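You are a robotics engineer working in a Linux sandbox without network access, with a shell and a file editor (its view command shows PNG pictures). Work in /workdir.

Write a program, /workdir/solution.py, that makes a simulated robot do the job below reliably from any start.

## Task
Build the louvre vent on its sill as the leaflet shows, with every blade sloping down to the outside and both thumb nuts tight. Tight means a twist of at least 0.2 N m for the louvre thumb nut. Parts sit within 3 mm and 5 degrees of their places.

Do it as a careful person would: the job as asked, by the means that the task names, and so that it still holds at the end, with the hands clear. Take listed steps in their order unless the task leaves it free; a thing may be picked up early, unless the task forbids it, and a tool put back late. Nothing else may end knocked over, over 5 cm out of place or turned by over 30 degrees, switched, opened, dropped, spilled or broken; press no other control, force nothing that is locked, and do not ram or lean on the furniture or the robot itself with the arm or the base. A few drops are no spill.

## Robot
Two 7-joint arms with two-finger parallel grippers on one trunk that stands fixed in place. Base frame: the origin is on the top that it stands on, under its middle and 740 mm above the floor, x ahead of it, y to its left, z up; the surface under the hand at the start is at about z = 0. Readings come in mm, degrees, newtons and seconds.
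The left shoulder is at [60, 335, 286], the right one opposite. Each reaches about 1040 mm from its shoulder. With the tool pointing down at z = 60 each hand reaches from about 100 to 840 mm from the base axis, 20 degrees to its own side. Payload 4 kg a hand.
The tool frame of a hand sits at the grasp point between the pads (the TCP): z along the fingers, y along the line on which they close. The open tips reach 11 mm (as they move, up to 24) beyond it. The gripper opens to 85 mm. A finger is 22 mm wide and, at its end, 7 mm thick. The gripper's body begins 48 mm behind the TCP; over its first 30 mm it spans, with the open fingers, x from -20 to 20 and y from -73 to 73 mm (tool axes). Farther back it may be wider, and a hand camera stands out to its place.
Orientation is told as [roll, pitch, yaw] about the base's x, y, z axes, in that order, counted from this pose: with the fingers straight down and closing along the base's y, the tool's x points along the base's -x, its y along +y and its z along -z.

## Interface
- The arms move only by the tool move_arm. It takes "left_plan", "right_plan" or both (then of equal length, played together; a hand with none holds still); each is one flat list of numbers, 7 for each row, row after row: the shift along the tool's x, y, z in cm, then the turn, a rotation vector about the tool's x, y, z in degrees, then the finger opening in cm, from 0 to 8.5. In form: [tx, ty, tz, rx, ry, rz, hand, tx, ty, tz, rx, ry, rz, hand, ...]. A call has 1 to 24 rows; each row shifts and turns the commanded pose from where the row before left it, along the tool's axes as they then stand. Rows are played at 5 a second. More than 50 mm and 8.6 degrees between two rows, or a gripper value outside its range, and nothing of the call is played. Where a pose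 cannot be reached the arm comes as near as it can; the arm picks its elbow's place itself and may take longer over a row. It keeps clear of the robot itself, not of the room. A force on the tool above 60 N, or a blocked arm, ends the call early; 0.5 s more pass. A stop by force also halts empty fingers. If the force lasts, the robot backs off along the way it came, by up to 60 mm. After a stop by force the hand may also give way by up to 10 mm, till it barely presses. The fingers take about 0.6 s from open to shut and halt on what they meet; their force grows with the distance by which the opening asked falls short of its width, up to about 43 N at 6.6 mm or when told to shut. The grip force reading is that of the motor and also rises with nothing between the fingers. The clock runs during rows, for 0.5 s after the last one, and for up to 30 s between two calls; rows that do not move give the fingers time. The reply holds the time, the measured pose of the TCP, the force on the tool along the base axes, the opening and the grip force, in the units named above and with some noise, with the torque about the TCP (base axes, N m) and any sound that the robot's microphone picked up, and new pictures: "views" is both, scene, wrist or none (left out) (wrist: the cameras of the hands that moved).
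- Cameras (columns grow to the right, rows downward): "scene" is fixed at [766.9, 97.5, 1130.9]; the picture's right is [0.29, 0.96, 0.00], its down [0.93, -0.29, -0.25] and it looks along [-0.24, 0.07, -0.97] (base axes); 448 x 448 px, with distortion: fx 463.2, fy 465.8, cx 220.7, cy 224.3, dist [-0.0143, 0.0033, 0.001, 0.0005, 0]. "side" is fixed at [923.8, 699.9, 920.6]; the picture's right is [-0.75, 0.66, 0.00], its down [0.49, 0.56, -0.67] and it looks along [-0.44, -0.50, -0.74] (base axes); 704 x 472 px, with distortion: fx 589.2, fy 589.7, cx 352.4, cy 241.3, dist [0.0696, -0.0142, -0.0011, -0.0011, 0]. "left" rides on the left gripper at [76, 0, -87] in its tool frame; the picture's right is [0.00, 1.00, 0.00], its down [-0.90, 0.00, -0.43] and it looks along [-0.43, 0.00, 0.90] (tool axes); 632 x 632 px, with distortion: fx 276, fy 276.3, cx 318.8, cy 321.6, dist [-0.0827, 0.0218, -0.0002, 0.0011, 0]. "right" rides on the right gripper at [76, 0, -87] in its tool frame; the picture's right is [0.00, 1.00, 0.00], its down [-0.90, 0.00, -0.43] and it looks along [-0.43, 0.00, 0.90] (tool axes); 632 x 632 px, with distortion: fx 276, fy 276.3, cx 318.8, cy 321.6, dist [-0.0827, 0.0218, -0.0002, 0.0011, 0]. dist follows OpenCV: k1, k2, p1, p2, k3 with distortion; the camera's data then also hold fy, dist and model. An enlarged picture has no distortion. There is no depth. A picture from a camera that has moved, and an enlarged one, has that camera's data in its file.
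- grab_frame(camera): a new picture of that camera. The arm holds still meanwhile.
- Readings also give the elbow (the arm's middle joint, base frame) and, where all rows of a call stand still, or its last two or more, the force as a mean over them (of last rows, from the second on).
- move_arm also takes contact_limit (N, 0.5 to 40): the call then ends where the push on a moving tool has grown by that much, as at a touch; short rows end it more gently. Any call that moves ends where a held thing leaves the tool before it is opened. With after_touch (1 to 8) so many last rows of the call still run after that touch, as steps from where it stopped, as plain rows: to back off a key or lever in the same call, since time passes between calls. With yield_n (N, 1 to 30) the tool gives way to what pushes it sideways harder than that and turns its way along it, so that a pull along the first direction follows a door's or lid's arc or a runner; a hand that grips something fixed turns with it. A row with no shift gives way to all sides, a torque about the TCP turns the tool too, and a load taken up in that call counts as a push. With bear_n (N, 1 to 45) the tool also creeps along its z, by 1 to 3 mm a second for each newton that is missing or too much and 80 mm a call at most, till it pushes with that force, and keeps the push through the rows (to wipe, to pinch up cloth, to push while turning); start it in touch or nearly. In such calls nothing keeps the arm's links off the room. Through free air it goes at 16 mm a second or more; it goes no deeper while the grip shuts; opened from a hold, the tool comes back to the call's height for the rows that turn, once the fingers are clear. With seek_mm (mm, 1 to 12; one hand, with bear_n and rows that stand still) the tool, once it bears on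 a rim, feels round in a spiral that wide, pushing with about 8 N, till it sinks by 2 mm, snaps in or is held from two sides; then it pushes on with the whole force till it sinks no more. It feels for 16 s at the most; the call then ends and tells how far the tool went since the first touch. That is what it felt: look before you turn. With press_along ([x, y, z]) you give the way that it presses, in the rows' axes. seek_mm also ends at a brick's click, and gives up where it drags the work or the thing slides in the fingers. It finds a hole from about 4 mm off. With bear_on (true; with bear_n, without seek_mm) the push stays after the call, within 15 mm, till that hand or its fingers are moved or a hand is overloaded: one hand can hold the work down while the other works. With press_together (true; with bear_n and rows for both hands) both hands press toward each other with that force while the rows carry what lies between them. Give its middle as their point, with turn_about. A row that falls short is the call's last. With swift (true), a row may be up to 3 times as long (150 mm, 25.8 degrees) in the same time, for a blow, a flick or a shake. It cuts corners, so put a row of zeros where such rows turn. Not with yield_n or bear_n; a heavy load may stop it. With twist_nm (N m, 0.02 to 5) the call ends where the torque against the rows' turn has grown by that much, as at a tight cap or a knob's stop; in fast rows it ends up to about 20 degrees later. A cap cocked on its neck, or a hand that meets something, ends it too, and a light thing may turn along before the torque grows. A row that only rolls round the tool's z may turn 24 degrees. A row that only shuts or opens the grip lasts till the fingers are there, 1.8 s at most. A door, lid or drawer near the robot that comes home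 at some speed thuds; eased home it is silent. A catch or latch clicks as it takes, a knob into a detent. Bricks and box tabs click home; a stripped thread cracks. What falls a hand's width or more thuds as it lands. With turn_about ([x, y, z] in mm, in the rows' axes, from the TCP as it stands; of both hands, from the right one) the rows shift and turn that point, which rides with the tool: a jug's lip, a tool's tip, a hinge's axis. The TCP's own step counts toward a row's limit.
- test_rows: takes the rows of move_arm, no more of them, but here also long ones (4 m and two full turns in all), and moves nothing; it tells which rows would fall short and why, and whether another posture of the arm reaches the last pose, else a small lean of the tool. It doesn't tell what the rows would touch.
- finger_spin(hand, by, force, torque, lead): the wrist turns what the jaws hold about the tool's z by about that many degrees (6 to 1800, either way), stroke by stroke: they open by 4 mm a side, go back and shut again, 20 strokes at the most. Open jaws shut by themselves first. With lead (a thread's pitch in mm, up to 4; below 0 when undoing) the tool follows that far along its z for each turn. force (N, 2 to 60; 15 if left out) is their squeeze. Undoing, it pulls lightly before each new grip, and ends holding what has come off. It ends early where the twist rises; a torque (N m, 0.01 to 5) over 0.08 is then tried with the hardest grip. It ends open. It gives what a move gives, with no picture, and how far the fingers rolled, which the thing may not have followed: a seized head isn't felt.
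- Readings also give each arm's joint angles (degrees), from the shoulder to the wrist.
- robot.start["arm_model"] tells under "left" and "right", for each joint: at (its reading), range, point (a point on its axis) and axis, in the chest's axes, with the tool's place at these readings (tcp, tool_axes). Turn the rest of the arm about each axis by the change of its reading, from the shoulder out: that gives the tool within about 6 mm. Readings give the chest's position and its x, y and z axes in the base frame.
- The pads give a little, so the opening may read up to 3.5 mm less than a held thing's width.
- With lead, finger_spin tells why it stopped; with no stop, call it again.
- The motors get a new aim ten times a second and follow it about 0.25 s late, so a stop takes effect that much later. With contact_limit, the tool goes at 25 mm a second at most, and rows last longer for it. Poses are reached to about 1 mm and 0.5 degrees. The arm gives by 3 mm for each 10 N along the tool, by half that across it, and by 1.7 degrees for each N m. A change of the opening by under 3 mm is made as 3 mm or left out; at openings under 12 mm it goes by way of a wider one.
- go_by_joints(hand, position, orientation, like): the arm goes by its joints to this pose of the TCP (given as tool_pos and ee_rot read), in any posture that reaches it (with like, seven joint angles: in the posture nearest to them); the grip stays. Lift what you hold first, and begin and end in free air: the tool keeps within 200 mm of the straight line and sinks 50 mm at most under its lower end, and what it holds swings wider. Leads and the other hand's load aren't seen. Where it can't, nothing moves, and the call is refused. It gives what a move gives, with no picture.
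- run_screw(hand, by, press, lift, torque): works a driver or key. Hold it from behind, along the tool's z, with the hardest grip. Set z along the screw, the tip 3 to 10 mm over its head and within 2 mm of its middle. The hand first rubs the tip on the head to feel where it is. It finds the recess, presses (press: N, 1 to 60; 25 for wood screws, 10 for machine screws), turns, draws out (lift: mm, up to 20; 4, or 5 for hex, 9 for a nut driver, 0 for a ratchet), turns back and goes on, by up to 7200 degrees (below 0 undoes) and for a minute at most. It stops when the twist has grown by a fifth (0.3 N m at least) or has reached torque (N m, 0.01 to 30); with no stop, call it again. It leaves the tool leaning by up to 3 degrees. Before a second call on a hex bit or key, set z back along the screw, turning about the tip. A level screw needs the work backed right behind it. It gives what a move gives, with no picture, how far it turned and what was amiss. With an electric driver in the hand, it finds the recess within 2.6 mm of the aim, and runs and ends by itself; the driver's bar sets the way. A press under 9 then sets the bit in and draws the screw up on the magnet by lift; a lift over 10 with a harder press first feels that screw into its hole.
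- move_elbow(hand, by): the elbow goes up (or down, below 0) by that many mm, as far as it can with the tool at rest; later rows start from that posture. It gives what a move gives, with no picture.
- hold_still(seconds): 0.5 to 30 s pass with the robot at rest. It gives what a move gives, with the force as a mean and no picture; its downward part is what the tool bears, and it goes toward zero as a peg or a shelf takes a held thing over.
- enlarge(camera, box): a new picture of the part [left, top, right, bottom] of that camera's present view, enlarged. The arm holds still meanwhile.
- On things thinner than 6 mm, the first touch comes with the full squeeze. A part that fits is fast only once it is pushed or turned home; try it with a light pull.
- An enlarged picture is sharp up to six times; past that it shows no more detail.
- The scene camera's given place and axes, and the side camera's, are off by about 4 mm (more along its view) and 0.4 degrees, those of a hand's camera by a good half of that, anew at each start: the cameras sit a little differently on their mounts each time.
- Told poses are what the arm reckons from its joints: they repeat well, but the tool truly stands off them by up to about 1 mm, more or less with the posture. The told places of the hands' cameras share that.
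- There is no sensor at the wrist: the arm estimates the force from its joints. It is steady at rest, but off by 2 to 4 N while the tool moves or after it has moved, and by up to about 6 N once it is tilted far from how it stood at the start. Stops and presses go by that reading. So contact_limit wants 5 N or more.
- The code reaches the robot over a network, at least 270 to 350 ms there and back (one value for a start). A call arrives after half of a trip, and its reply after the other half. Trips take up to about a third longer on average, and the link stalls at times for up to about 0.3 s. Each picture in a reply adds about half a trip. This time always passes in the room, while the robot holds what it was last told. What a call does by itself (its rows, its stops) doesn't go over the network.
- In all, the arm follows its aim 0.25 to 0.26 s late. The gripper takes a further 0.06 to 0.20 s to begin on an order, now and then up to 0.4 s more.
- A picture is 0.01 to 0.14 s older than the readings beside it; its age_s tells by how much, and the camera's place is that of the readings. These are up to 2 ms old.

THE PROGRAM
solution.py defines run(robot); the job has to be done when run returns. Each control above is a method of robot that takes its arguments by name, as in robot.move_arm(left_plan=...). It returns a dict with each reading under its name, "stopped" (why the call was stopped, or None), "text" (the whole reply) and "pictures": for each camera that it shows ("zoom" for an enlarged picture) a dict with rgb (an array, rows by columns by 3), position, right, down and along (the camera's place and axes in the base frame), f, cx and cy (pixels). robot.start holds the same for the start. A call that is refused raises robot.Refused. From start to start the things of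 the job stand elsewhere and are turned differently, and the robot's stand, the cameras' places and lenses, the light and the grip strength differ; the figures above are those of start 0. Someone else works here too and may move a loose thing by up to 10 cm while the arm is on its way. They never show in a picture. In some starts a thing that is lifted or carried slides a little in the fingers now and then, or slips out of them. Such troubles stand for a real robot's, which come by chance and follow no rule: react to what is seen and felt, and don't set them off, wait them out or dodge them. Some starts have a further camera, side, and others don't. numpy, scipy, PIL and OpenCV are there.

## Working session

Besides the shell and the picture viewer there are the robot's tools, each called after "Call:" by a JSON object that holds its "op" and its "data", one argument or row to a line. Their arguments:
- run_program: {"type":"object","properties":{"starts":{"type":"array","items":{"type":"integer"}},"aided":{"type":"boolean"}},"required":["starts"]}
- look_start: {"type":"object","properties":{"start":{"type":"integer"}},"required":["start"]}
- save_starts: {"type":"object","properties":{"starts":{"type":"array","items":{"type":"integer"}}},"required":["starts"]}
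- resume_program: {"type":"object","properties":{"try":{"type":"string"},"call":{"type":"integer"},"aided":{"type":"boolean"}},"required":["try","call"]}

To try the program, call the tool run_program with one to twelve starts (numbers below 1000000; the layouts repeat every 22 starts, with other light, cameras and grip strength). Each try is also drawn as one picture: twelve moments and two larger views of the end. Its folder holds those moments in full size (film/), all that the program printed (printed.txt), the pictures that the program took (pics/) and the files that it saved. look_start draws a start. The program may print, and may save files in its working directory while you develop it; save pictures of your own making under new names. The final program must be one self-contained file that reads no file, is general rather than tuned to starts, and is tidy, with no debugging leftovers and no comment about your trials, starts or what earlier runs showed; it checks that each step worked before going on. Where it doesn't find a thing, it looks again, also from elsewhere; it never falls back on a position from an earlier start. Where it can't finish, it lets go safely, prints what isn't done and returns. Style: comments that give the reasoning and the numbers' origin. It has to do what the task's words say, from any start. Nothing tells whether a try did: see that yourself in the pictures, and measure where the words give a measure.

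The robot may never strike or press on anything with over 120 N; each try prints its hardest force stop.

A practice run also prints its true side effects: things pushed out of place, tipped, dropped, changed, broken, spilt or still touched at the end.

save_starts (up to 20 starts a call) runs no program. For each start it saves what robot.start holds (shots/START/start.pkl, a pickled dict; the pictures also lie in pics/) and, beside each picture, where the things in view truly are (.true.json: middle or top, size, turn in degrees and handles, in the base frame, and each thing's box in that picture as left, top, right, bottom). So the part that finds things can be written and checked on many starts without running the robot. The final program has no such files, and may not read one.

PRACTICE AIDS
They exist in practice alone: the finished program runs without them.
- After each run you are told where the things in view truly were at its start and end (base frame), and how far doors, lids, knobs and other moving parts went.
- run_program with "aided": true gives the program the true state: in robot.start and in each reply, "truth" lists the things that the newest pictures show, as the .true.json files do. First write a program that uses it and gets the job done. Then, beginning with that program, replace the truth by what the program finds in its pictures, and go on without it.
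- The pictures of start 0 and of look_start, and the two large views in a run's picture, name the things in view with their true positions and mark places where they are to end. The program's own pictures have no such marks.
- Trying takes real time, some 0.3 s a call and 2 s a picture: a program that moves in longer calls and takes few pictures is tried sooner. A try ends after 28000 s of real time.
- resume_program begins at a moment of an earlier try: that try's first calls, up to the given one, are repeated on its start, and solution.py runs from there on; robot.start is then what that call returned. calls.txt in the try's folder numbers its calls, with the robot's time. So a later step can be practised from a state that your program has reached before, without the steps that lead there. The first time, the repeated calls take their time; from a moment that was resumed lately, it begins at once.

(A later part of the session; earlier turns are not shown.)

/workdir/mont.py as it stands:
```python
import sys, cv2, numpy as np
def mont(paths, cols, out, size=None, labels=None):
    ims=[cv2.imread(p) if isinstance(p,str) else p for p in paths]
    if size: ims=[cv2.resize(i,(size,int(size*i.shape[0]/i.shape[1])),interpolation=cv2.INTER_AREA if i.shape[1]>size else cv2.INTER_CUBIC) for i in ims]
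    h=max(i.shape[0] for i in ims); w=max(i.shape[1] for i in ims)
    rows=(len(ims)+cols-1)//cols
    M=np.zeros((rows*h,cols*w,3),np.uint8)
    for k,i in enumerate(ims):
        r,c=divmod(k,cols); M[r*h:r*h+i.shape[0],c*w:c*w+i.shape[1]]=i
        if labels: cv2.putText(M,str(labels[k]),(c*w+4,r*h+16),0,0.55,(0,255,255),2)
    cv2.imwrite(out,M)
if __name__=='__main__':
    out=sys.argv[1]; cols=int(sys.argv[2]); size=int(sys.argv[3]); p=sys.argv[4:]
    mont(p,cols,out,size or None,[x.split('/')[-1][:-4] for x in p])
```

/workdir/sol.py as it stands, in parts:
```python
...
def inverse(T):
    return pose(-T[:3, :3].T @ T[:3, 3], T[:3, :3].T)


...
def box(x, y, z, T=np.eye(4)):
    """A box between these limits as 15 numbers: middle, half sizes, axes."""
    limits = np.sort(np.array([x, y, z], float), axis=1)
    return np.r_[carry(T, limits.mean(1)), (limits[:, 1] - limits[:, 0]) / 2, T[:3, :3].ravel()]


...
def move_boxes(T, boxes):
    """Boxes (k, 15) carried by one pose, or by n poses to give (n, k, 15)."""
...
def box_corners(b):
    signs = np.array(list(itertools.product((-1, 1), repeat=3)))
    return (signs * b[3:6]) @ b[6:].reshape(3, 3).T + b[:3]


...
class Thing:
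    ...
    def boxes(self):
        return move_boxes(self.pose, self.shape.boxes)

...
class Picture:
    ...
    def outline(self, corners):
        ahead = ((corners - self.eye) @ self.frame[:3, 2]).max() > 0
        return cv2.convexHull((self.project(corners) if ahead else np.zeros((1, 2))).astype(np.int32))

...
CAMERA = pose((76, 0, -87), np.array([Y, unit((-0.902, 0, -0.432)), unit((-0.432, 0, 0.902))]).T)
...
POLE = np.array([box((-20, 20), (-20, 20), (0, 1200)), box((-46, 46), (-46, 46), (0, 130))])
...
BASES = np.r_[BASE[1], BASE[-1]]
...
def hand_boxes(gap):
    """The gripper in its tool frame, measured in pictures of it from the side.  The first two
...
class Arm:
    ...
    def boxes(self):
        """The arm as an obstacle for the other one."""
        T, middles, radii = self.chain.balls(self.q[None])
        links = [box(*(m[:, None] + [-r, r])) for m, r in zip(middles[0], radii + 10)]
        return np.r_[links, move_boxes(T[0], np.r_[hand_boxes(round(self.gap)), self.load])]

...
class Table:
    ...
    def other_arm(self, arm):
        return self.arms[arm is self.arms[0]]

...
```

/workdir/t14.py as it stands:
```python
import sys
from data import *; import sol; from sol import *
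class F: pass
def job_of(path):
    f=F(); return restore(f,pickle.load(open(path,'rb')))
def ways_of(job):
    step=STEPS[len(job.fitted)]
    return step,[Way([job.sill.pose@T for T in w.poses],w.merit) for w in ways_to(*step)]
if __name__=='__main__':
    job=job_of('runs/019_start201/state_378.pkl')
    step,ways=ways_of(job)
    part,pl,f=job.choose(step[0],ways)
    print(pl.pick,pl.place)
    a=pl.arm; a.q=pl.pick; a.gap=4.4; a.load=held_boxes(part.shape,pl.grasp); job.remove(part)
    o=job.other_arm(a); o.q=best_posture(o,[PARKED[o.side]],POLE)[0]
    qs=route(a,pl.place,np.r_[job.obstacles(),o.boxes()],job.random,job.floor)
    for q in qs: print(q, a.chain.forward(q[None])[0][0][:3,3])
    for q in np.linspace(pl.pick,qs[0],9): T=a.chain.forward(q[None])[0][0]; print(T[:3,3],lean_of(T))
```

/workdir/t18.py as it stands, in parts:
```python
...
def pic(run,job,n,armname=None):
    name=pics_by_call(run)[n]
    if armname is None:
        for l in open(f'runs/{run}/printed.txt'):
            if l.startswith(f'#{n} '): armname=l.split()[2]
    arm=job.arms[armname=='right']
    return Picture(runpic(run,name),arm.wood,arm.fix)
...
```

View /workdir/v/a.png

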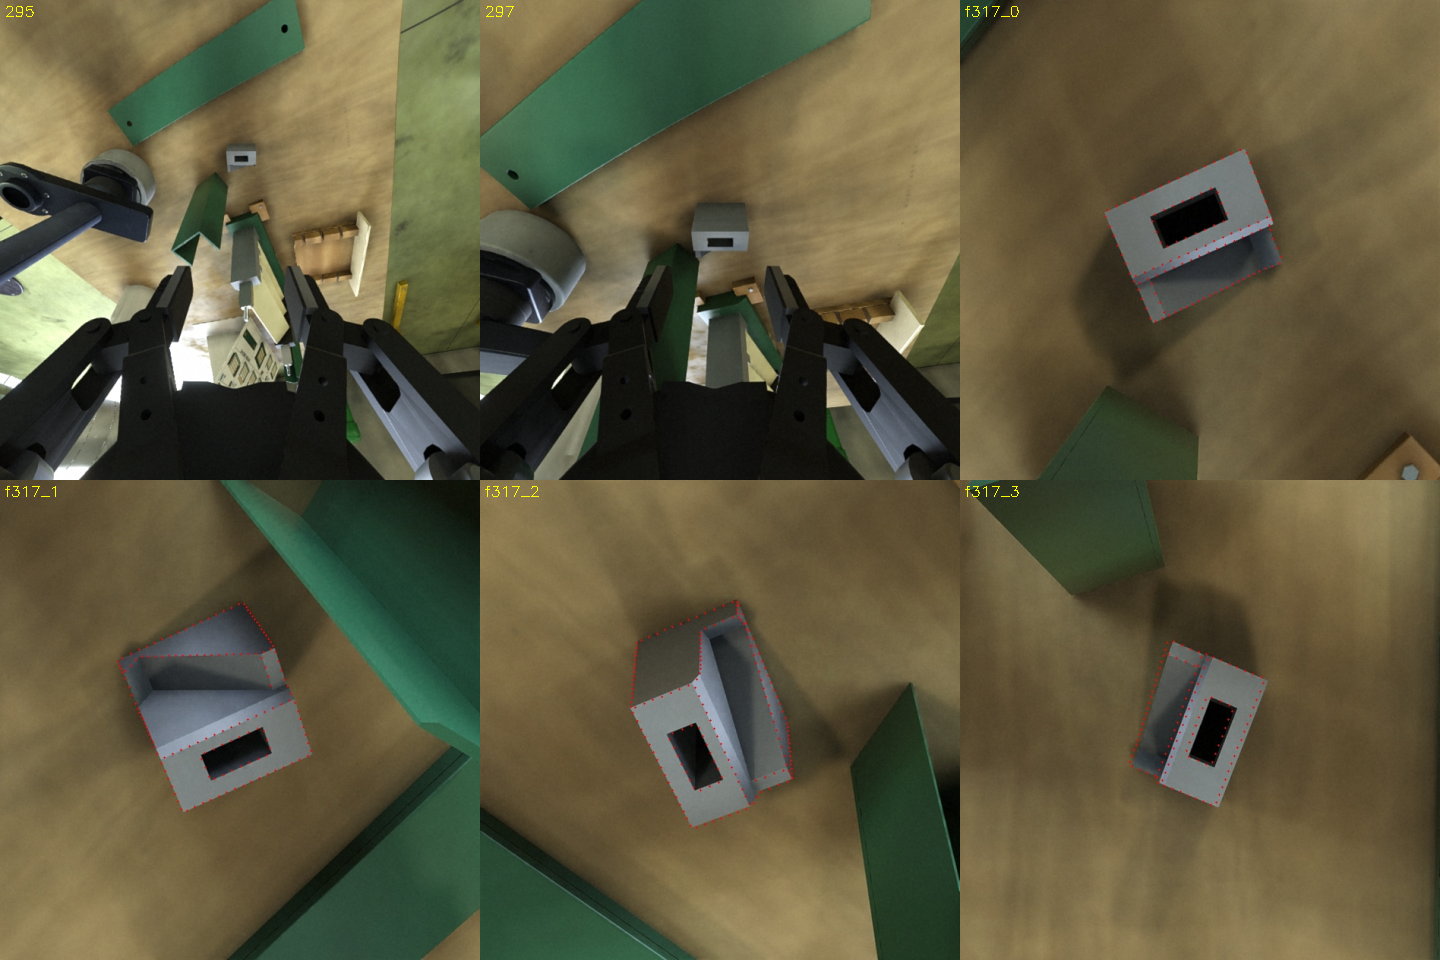

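```bash
cd /workdir && cat > t30.py <<'EOF'
from t18 import *
run='026_start454'; job=job_of(f'runs/{run}/state_297.pkl')
ims=[]
for n in (295,297):
    p=pic(run,job,n); arm=job.arms[1]; tool=p.told@inverse(CAMERA); im=p.rgb[...,::-1].copy()
    pole = [box((-20, 20), (-20, 20), (z, z + 100)) for z in range(0, 800, 100)]
    for bs,c in ((move_boxes(tool,hand_boxes(56)[:7]),(0,0,255)),(job.other_arm(arm).boxes(),(255,0,0)),(BASES,(0,255,0)),(np.r_[POLE[1:],pole],(0,255,255))):
        for b in bs: cv2.polylines(im,[p.outline(box_corners(b))],True,c,1)
    ims.append(im)
mont(ims,2,'v/n1.jpg',632)
EOF
python3 t30.py
```

```text
(no output)
```

View /workdir/v/n1.jpg

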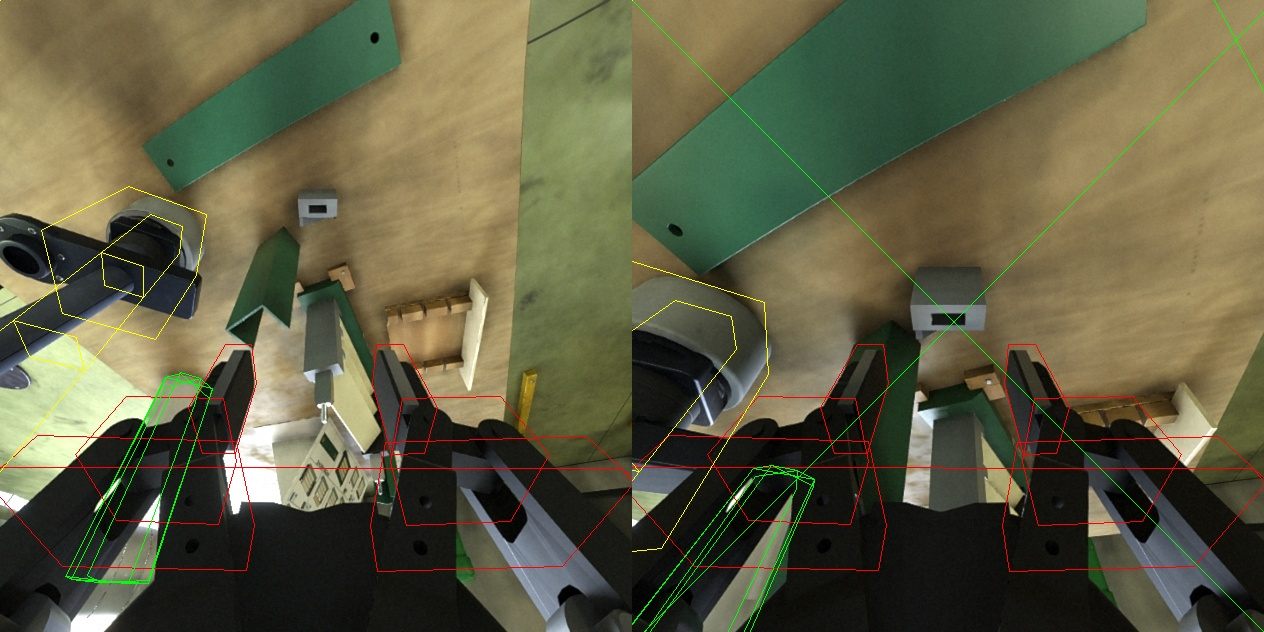

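```bash
cd /workdir && wc -l src/*.py && cat src/a_base.py src/b_shapes.py
```

```text
   160 src/a_base.py
   214 src/b_shapes.py
   567 src/c_vision.py
   359 src/d_arm.py
   217 src/e_plan.py
   271 src/f_job.py
   517 src/g_build.py
   139 src/z_dev.py
  2444 total
"""Builds the louvre vent as its leaflet shows.

Order: four times a pair of holders and a blade, then the two jamb channels, the head and the
two thumb nuts.  Every part is found by fitting its edges to hand-camera pictures, looked at
again just before it is gripped, measured in the fingers, set down by touch and checked by eye.

Lengths are mm, angles degrees, forces N.  Poses are 4 x 4 matrices in the robot's base frame.
The sill's own frame: x runs from the black holders' post to the grey holders' post, y points
to the inside (away from the OUTSIDE label), z is up and starts on the table.
"""
import collections
import contextlib
import copy
import functools
import heapq
import itertools

import cv2
import numpy as np
from scipy import ndimage
from scipy.spatial import ConvexHull
from scipy.spatial.transform import Rotation

cv2.setNumThreads(1)    # the pictures are small: more threads only wait for each other

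X, Y, Z = np.eye(3)
DOWN = np.diag([-1.0, 1.0, -1.0])   # the tool's axes when its orientation reads [0, 0, 0]


class Trouble(Exception):
    """A step did not work; the text says what was seen or felt."""


class Refusal(Trouble):
    """The robot would not take a call."""


class Slipped(Trouble):
    """What a hand held has left its fingers."""


# ------------------------------------------------------------------------------------ geometry

def unit(v):
    v = np.asarray(v, float)
    return v / np.linalg.norm(v, axis=-1, keepdims=True)


def pose(position=(0, 0, 0), axes=None):
    T = np.eye(4)
    T[:3, 3] = position
    if axes is not None:
        T[:3, :3] = axes
    return T


def shift(x=0.0, y=0.0, z=0.0):
    return pose((x, y, z))


def turn(axis, degrees):
    return pose(axes=Rotation.from_rotvec(np.asarray(axis) * degrees, degrees=True).as_matrix())


def twist(six):
    """The small motion with this shift and rotation vector."""
    return pose(six[:3], Rotation.from_rotvec(six[3:], degrees=True).as_matrix())


def inverse(T):
    return pose(-T[:3, :3].T @ T[:3, 3], T[:3, :3].T)


def carry(T, points):
    return np.asarray(points) @ T[:3, :3].T + T[:3, 3]


def apart(A, B):
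    """Shift and rotation vector that lead from pose A to pose B, in A's axes."""
    D = inverse(A) @ B
    return np.r_[D[:3, 3], Rotation.from_matrix(D[:3, :3]).as_rotvec(degrees=True)]


def between(A, B, share):
    return A @ twist(apart(A, B) * share)


def distance(A, B):
    return float(np.linalg.norm(A[:3, 3] - B[:3, 3]))


def angle(A, B):
    return float(np.linalg.norm(apart(A, B)[3:]))


def ramp(value, low, high):
    return np.clip((value - low) / (high - low), 0, 1)


def box(x, y, z, T=np.eye(4)):
    """A box between these limits as 15 numbers: middle, half sizes, axes."""
    limits = np.sort(np.array([x, y, z], float), axis=1)
    return np.r_[carry(T, limits.mean(1)), (limits[:, 1] - limits[:, 0]) / 2, T[:3, :3].ravel()]


def column(x, y, radius, z):
    """An upright eight-sided column as four boxes."""
    return np.array([box((-radius, radius), (-0.42 * radius, 0.42 * radius), z, shift(x, y) @ turn(Z, a))
                     for a in range(0, 180, 45)])


def move_boxes(T, boxes):
    """Boxes (k, 15) carried by one pose, or by n poses to give (n, k, 15)."""
    R, t = T[..., None, :3, :3], T[..., None, :3, 3]
    middle = (R @ boxes[:, :3, None])[..., 0] + t
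    axes = R @ boxes[:, 6:].reshape(-1, 3, 3)
    return np.concatenate([middle, np.broadcast_to(boxes[:, 3:6], middle.shape),
                           axes.reshape(middle.shape[:-1] + (9,))], -1)


def box_corners(b):
    signs = np.array(list(itertools.product((-1, 1), repeat=3)))
    return (signs * b[3:6]) @ b[6:].reshape(3, 3).T + b[:3]


def box_planes(b):
    normals = np.r_[b[6:].reshape(3, 3).T, -b[6:].reshape(3, 3).T]
    return np.c_[normals, -normals @ b[:3] - np.tile(b[3:6], 2)]


def point_gaps(points, boxes):
    """Distances (n, k) from points to boxes."""
    local = np.einsum('nki,kij->nkj', points[:, None] - boxes[:, :3], boxes[:, 6:].reshape(-1, 3, 3))
    return np.linalg.norm(np.maximum(np.abs(local) - boxes[:, 3:6], 0), axis=-1)


def box_gaps(a, b):
    """Gaps between boxes, pair by pair: the widest along the 15 axes that can separate them."""
    Ra, Rb = a[:, 6:].reshape(-1, 3, 3).swapaxes(1, 2), b[:, 6:].reshape(-1, 3, 3).swapaxes(1, 2)
    crossed = np.cross(Ra[:, :, None], Rb[:, None]).reshape(-1, 9, 3)
    size = np.linalg.norm(crossed, axis=-1, keepdims=True)
    axes = np.concatenate([Ra, Rb, crossed / np.maximum(size, 1e-3)], 1)
    gap = np.abs(axes @ (b[:, :3] - a[:, :3])[..., None])
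    gap -= np.abs(axes @ Ra.swapaxes(1, 2)) @ a[:, 3:6, None] + np.abs(axes @ Rb.swapaxes(1, 2)) @ b[:, 3:6, None]
    gap[:, 6:][size < 1e-3] = -np.inf
    return gap[..., 0].max(1)


def blocked(points, eye, solids):
    """Which points have one of these convex solids (arrays of planes) between them and the eye."""
    hidden = np.zeros(len(points), bool)
    for planes in solids:
        height = points @ planes[:, :3].T + planes[:, 3] + 0.1
        slope = (eye - points) @ planes[:, :3].T
        share = -height / np.where(np.abs(slope) < 1e-9, 1e-9, slope)
        enter = np.where(slope < 0, share, 0).max(1).clip(0)
        hidden |= enter < np.where(slope >= 0, share, 1).min(1).clip(None, 1)
    return hidden


# --------------------------------------------------------------------------------------- parts
# All sizes were triangulated from enlarged hand-camera pictures of the parts.

SILL_TOP = 20.0
POST_X = 112.5          # the posts stand this far either side of the sill's middle
POST_TOP = 179.5
STUD_TOP = 198.0
PITCH = 40.0            # a holder's height
FRAME_TOP = SILL_TOP + 4 * PITCH
HEAD_FOOT = FRAME_TOP - 7   # the head's skirt reaches down over the channels
NUT_FOOT = HEAD_FOOT + 12
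THREAD_START = 192.0    # a nut drops this far over its stud before the thread takes
RACK_FLOOR = 8.0        # the blades' lower edges in their rack
SLOTS = (-52.5, -17.5, 17.5, 52.5)


def prism(axis, low, high, outline):
    """Corners of a convex outline, given in the other two axes, drawn out along an axis."""
    return np.array([np.insert(np.array(p, float), axis, end) for end in (low, high) for p in outline])


def block(x, y, z):
    return box_corners(box(x, y, z))


def circle(radius, x=0.0, y=0.0, sides=16):
    a = np.arange(sides) * 2 * np.pi / sides
    return np.c_[x + radius * np.cos(a), y + radius * np.sin(a)]


def drawn(outline, z, up=1):
    """A closed line on a level face: the rim of a hole, say."""
    return np.c_[outline, np.full(len(outline), z)], up * Z


class Shape:
    """A part as convex solids, with the edges that a camera can see on it.

    points, tangents: samples of the edges; faces: the normals of the two faces at each;
    inside: points well within the outline from any side; boxes: what the planner keeps clear of;
    skin: points spread evenly over its convex hull, with their normals; lumps: the solids' corners;
    stripes: for a thing that is told by its stripes, points on them and points between them.
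    """

    def __init__(self, colour, solids, rims, boxes, spacing, stripes=None):
        self.colour, self.stripes = colour, stripes
        self.boxes = np.array(boxes)
        self.corners = np.concatenate(solids)
        self.middle = (self.corners.min(0) + self.corners.max(0)) / 2
        self.radius = np.linalg.norm(self.corners - self.middle, axis=1).max()
        hulls = [ConvexHull(s) for s in solids]
        self.solids = [np.unique(h.equations.round(6), axis=0) for h in hulls]
        edges = []
        for k, hull in enumerate(hulls):
            for i, j in zip(*np.nonzero(hull.neighbors > np.arange(len(hull.neighbors))[:, None])):
                normals = hull.equations[[i, hull.neighbors[i, j]], :3]
                if normals[0] @ normals[1] < 0.999:
                    edges.append((*hull.points[np.delete(hull.simplices[i], j)], normals, k))
        for line, normal in rims:
            edges += [(a, b, np.array([normal, normal]), -1) for a, b in zip(line, np.roll(line, 1, 0))]
        samples = []
        for a, b, normals, owner in edges:
            n = max(1, round(np.linalg.norm(b - a) / spacing))
            for p in a + (b - a) * (np.arange(n)[:, None] + 0.5) / n:
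                # Where two solids meet there is a seam, not an edge.
                if owner < 0 or not any(k != owner and (s[:, :3] @ p + s[:, 3]).max() < 0.05
                                        for k, s in enumerate(self.solids)):
                    samples.append((p, unit(b - a), normals, owner < 0, np.linalg.norm(b - a) / n))
        self.points, self.tangents, self.faces, self.rim, self.length = map(np.array, zip(*samples))
        self.sharp = self.rim | ((self.faces[:, 0] * self.faces[:, 1]).sum(1) < 0.76)
        random = np.random.default_rng(0)
        cloud = random.uniform(self.corners.min(0), self.corners.max(0), (4000, 3))
        within = np.any([(cloud @ s[:, :3].T + s[:, 3]).max(1) < 0 for s in self.solids], 0)
        self.inside = stripes[0] if stripes else cloud[within][:48]
        self.lumps = solids
        hull = ConvexHull(self.corners)
        facets = hull.points[hull.simplices]
        areas = np.linalg.norm(np.cross(facets[:, 1] - facets[:, 0], facets[:, 2] - facets[:, 0]), axis=1)
        chosen = np.searchsorted(np.cumsum(areas) / areas.sum(), (np.arange(64) + 0.5) / 64)
        self.skin = (random.dirichlet((1, 1, 1), 64)[:, None] @ facets[chosen])[:, 0], hull.equations[chosen, :3]

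    def edges_seen(self, T, eye, others=()):
        """Indices of the edge samples that show from the eye, and which of them are outline."""
        local = carry(inverse(T), eye)
        facing = (self.faces * unit(local - self.points)[:, None]).sum(-1) > 0.02
        outline = facing[:, 0] != facing[:, 1]
        index = np.nonzero(outline | (self.sharp & facing[:, 0]))[0]
        index = index[~blocked(self.points[index], local, self.solids)]
        index = index[~blocked(carry(T, self.points[index]), eye, others)]
        return index, outline[index]


def holder_shape(side, colour):
    """Origin: the foot of the bore.  The ledge faces -side * x and falls toward -y at 45 degrees."""
    ledge = (-21 * side, -10 * side)
    solids = [prism(1, -20, 20, [(x * side, z) for x, z in ((-10, 0), (10, 0), (10, 40), (-8, 40), (-10, 37))]),
              prism(0, *ledge, [(-14, 0), (20, 0), (20, 34), (16, 34), (-14, 4)]),
              prism(0, *ledge, [(-20, 0), (-14, 0), (-14, 4), (-20, 10)])]
    bore = [(-4.3, -9.3), (4.3, -9.3), (4.3, 9.3), (-4.3, 9.3)]
    return Shape(colour, solids, [drawn(bore, 40), drawn(bore, 0, -1)],
                 [box((-10, 10), (-20, 20), (0, 40)), box(ledge, (-20, 20), (0, 34))], 2.5)


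def sill_shape():
    end = POST_X + 28
    solids = [prism(0, -end, end, [(28, 0), (28, SILL_TOP), (-25, SILL_TOP), (-34, 14), (-34, 0)])]
    boxes, rims = [box((-end - 16, end + 16), (-50, 44), (0, 12)), box((-end, end), (-34, 28), (0, SILL_TOP))], []
    for s in (-1, 1):
        x = s * POST_X
        solids.append(prism(0, x - 4, x + 4, [(-9, SILL_TOP), (9, SILL_TOP), (9, POST_TOP - 4), (6.5, POST_TOP),
                                              (-6.5, POST_TOP), (-9, POST_TOP - 4)]))
        solids.append(np.r_[prism(2, POST_TOP, STUD_TOP - 1, circle(3, x)), drawn(circle(2, x), STUD_TOP)[0]])
        boxes += [box((x - 4, x + 4), (-9, 9), (0, POST_TOP)), box((x - 3, x + 3), (-3, 3), (0, STUD_TOP))]
        # The wooden stops at the corners, each with a hexagon screw.
        for y, t in ((28.2, 1), (-34.2, -1)):
            solids.append(block((s * (end - 22), s * (end + 0.2)), (y, y + 16 * t), (0, 10)))
            solids.append(block((s * (end + 0.2), s * (end + 16.2)), (y - 10 * t, y + 16 * t), (0, 10)))
            rims.append(drawn(circle(2.7, s * (end + 8.2), y + 8 * t, 6), 12))
    return Shape('green', solids, rims, boxes, 4.0)


def channel_shape():
    """Origin: the middle of its foot.  It is open toward +x; the flanges' ends are chamfered."""
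    solids = [block((-16, -14), (-22.5, 22.5), (0, 160))]
    solids += [prism(2, 0, 160, [(x, s * y) for x, y in ((-14, 20.5), (13, 20.5), (16, 22), (16, 22.5), (-14, 22.5))])
               for s in (-1, 1)]
    return Shape('green', solids, [], [box((-16, 16), (-22.5, 22.5), (0, 160))], 4.0)


# The leaflet is an A3 board that leans back by 30 degrees; its origin is the middle of its foot.
LEAN_BACK = turn(X, -30)
# Its dark patches (left, right, bottom, top, how dark): title, the two large views, the 12 steps.
PRINT = [(-197, -7, 274, 293, 0.8), (-18, 58, 20, 78, 0.8), (86, 195, 33, 57, 1.0), (82, 163, 84, 92, 0.5)] + [
    (80 * (k % 5) + a, 80 * (k % 5) + b, c - 87.5 * (k // 5), d - 87.5 * (k // 5), share) for k in range(12)
    for a, b, c, d, share in ((-192, -130, 193, 222, 0.55), (-190, -132, 222, 238, 0.25),
                              (-200, -192, 253, 270, 0.7), (-165, -123, 253, 270, 0.4))]
SHAPES = {
    'grey holder': holder_shape(1, 'grey'),
    'black holder': holder_shape(-1, 'black'),
    'sill': sill_shape(),
    'channel': channel_shape(),
    'blade': Shape('cream', [block((-101, 101), (-2.25, 2.25), (0, 45))], [],
                   [box((-101, 101), (-2, 2), (0, 45))], 3.0),
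    'rack': Shape('cream', [block((-101, 101), (y - 2, y + 2), (RACK_FLOOR, RACK_FLOOR + 45)) for y in SLOTS], [],
                  [box((-80, 80), (-75, 75), (0, 25))], 5.0,
                  [np.array(list(itertools.product(range(-88, 89, 16), ys, [RACK_FLOOR + 45]))) for ys in (SLOTS, (-35, 0, 35))]),
    'head': Shape('green', [block((-128.5, 128.5), (-26, 26), (0, 12))],
                  [drawn(circle(3.8, s * POST_X, 0, 12), 12) for s in (-1, 1)],
                  [box((-128.5, 128.5), (-26, 26), (0, 12))], 4.0),
    'nut': Shape('brass', [np.r_[prism(2, 4.7, 15.2, circle(13.6, sides=24)), drawn(circle(12.9, sides=24), 16)[0]],
                           prism(2, 0, 4.7, circle(8))],
                 [drawn(circle(3.4, sides=12), 16), drawn(circle(3.4, sides=12), 1, -1), drawn(circle(4.3, sides=12), 0, -1)],
                 [box((-13, 13), (-13, 13), (0, 16))], 3.0),
    'leaflet': Shape('cream', [carry(LEAN_BACK, block((-210, 210), (0, 2), (1, 302)))], [],
                     [box((-212, 212), (-2, 6), (0, 304), LEAN_BACK), box((-212, 212), (80, 190), (0, 130))], 12.0),
}


def resting(kind):
    """The poses in which a part can lie on the table, its middle over the origin; upright first."""
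    shape = SHAPES[kind]
    downs = {'holder': (-Z, X, -X, Y, -Y, Z), 'nut': (-Z, X, Z), 'channel': (-Z, X, -X, Y), 'blade': (-Y,)}
    poses = [pose(axes=Rotation.align_vectors([-Z], [down])[0].as_matrix()) @ pose(-shape.middle)
             for down in downs.get(kind.split()[-1], (-Z,))]
    return [shift(z=-carry(T, shape.corners)[:, 2].min()) @ T for T in poses]


def twins(kind, T):
    """The poses that look just like this one, but call for other grasps."""
    turns = {'blade': (X, (0, 180)), 'channel': (X, (0, 180)), 'nut': (Z, range(0, 180, 30))}
    axis, angles = turns.get(kind, (Z, (0,)))
    return [T @ pose(SHAPES[kind].middle) @ turn(axis, a) @ pose(-SHAPES[kind].middle) for a in angles]


def quarter_turns(kind, T):
    """0 for a part that stands upright, 1 on its side, 2 on its head.  A blade is used as it lies."""
    return 0 if kind == 'blade' else min(round(np.arccos(U[2, 2].clip(-1, 1)) * 2 / np.pi) for U in twins(kind, T))


def spins_freely(kind, T):
    return kind == 'nut' and T[2, 2] ** 2 > 0.9


class Thing:
    """Something on the table.  Its pose is where it was last seen or put."""

    def __init__(self, kind, where):
        self.kind, self.shape, self.pose = kind, SHAPES[kind], where
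        self.faint = False      # it was once taken for gone while it was there
        self.searches = 0       # how often it has been looked for in vain

    def middle(self):
        return carry(self.pose, self.shape.middle)

    def boxes(self):
        return move_boxes(self.pose, self.shape.boxes)

    def solids(self):
        # The rack is known by the blades in it, but these are things of their own.
        return [] if self.kind == 'rack' else [planes @ inverse(self.pose) for planes in self.shape.solids]


def joined(things):
    """One shape, in the base frame, with the edges and solids of all these things."""
    whole = copy.copy(things[0].shape)
    whole.points = np.concatenate([carry(t.pose, t.shape.points) for t in things])
    for name in ('tangents', 'faces'):
        setattr(whole, name, np.concatenate([getattr(t.shape, name) @ t.pose[:3, :3].T for t in things]))
    for name in ('rim', 'sharp', 'length'):
        setattr(whole, name, np.concatenate([getattr(t.shape, name) for t in things]))
    whole.solids = [planes for t in things for planes in t.solids()]
    return whole
```

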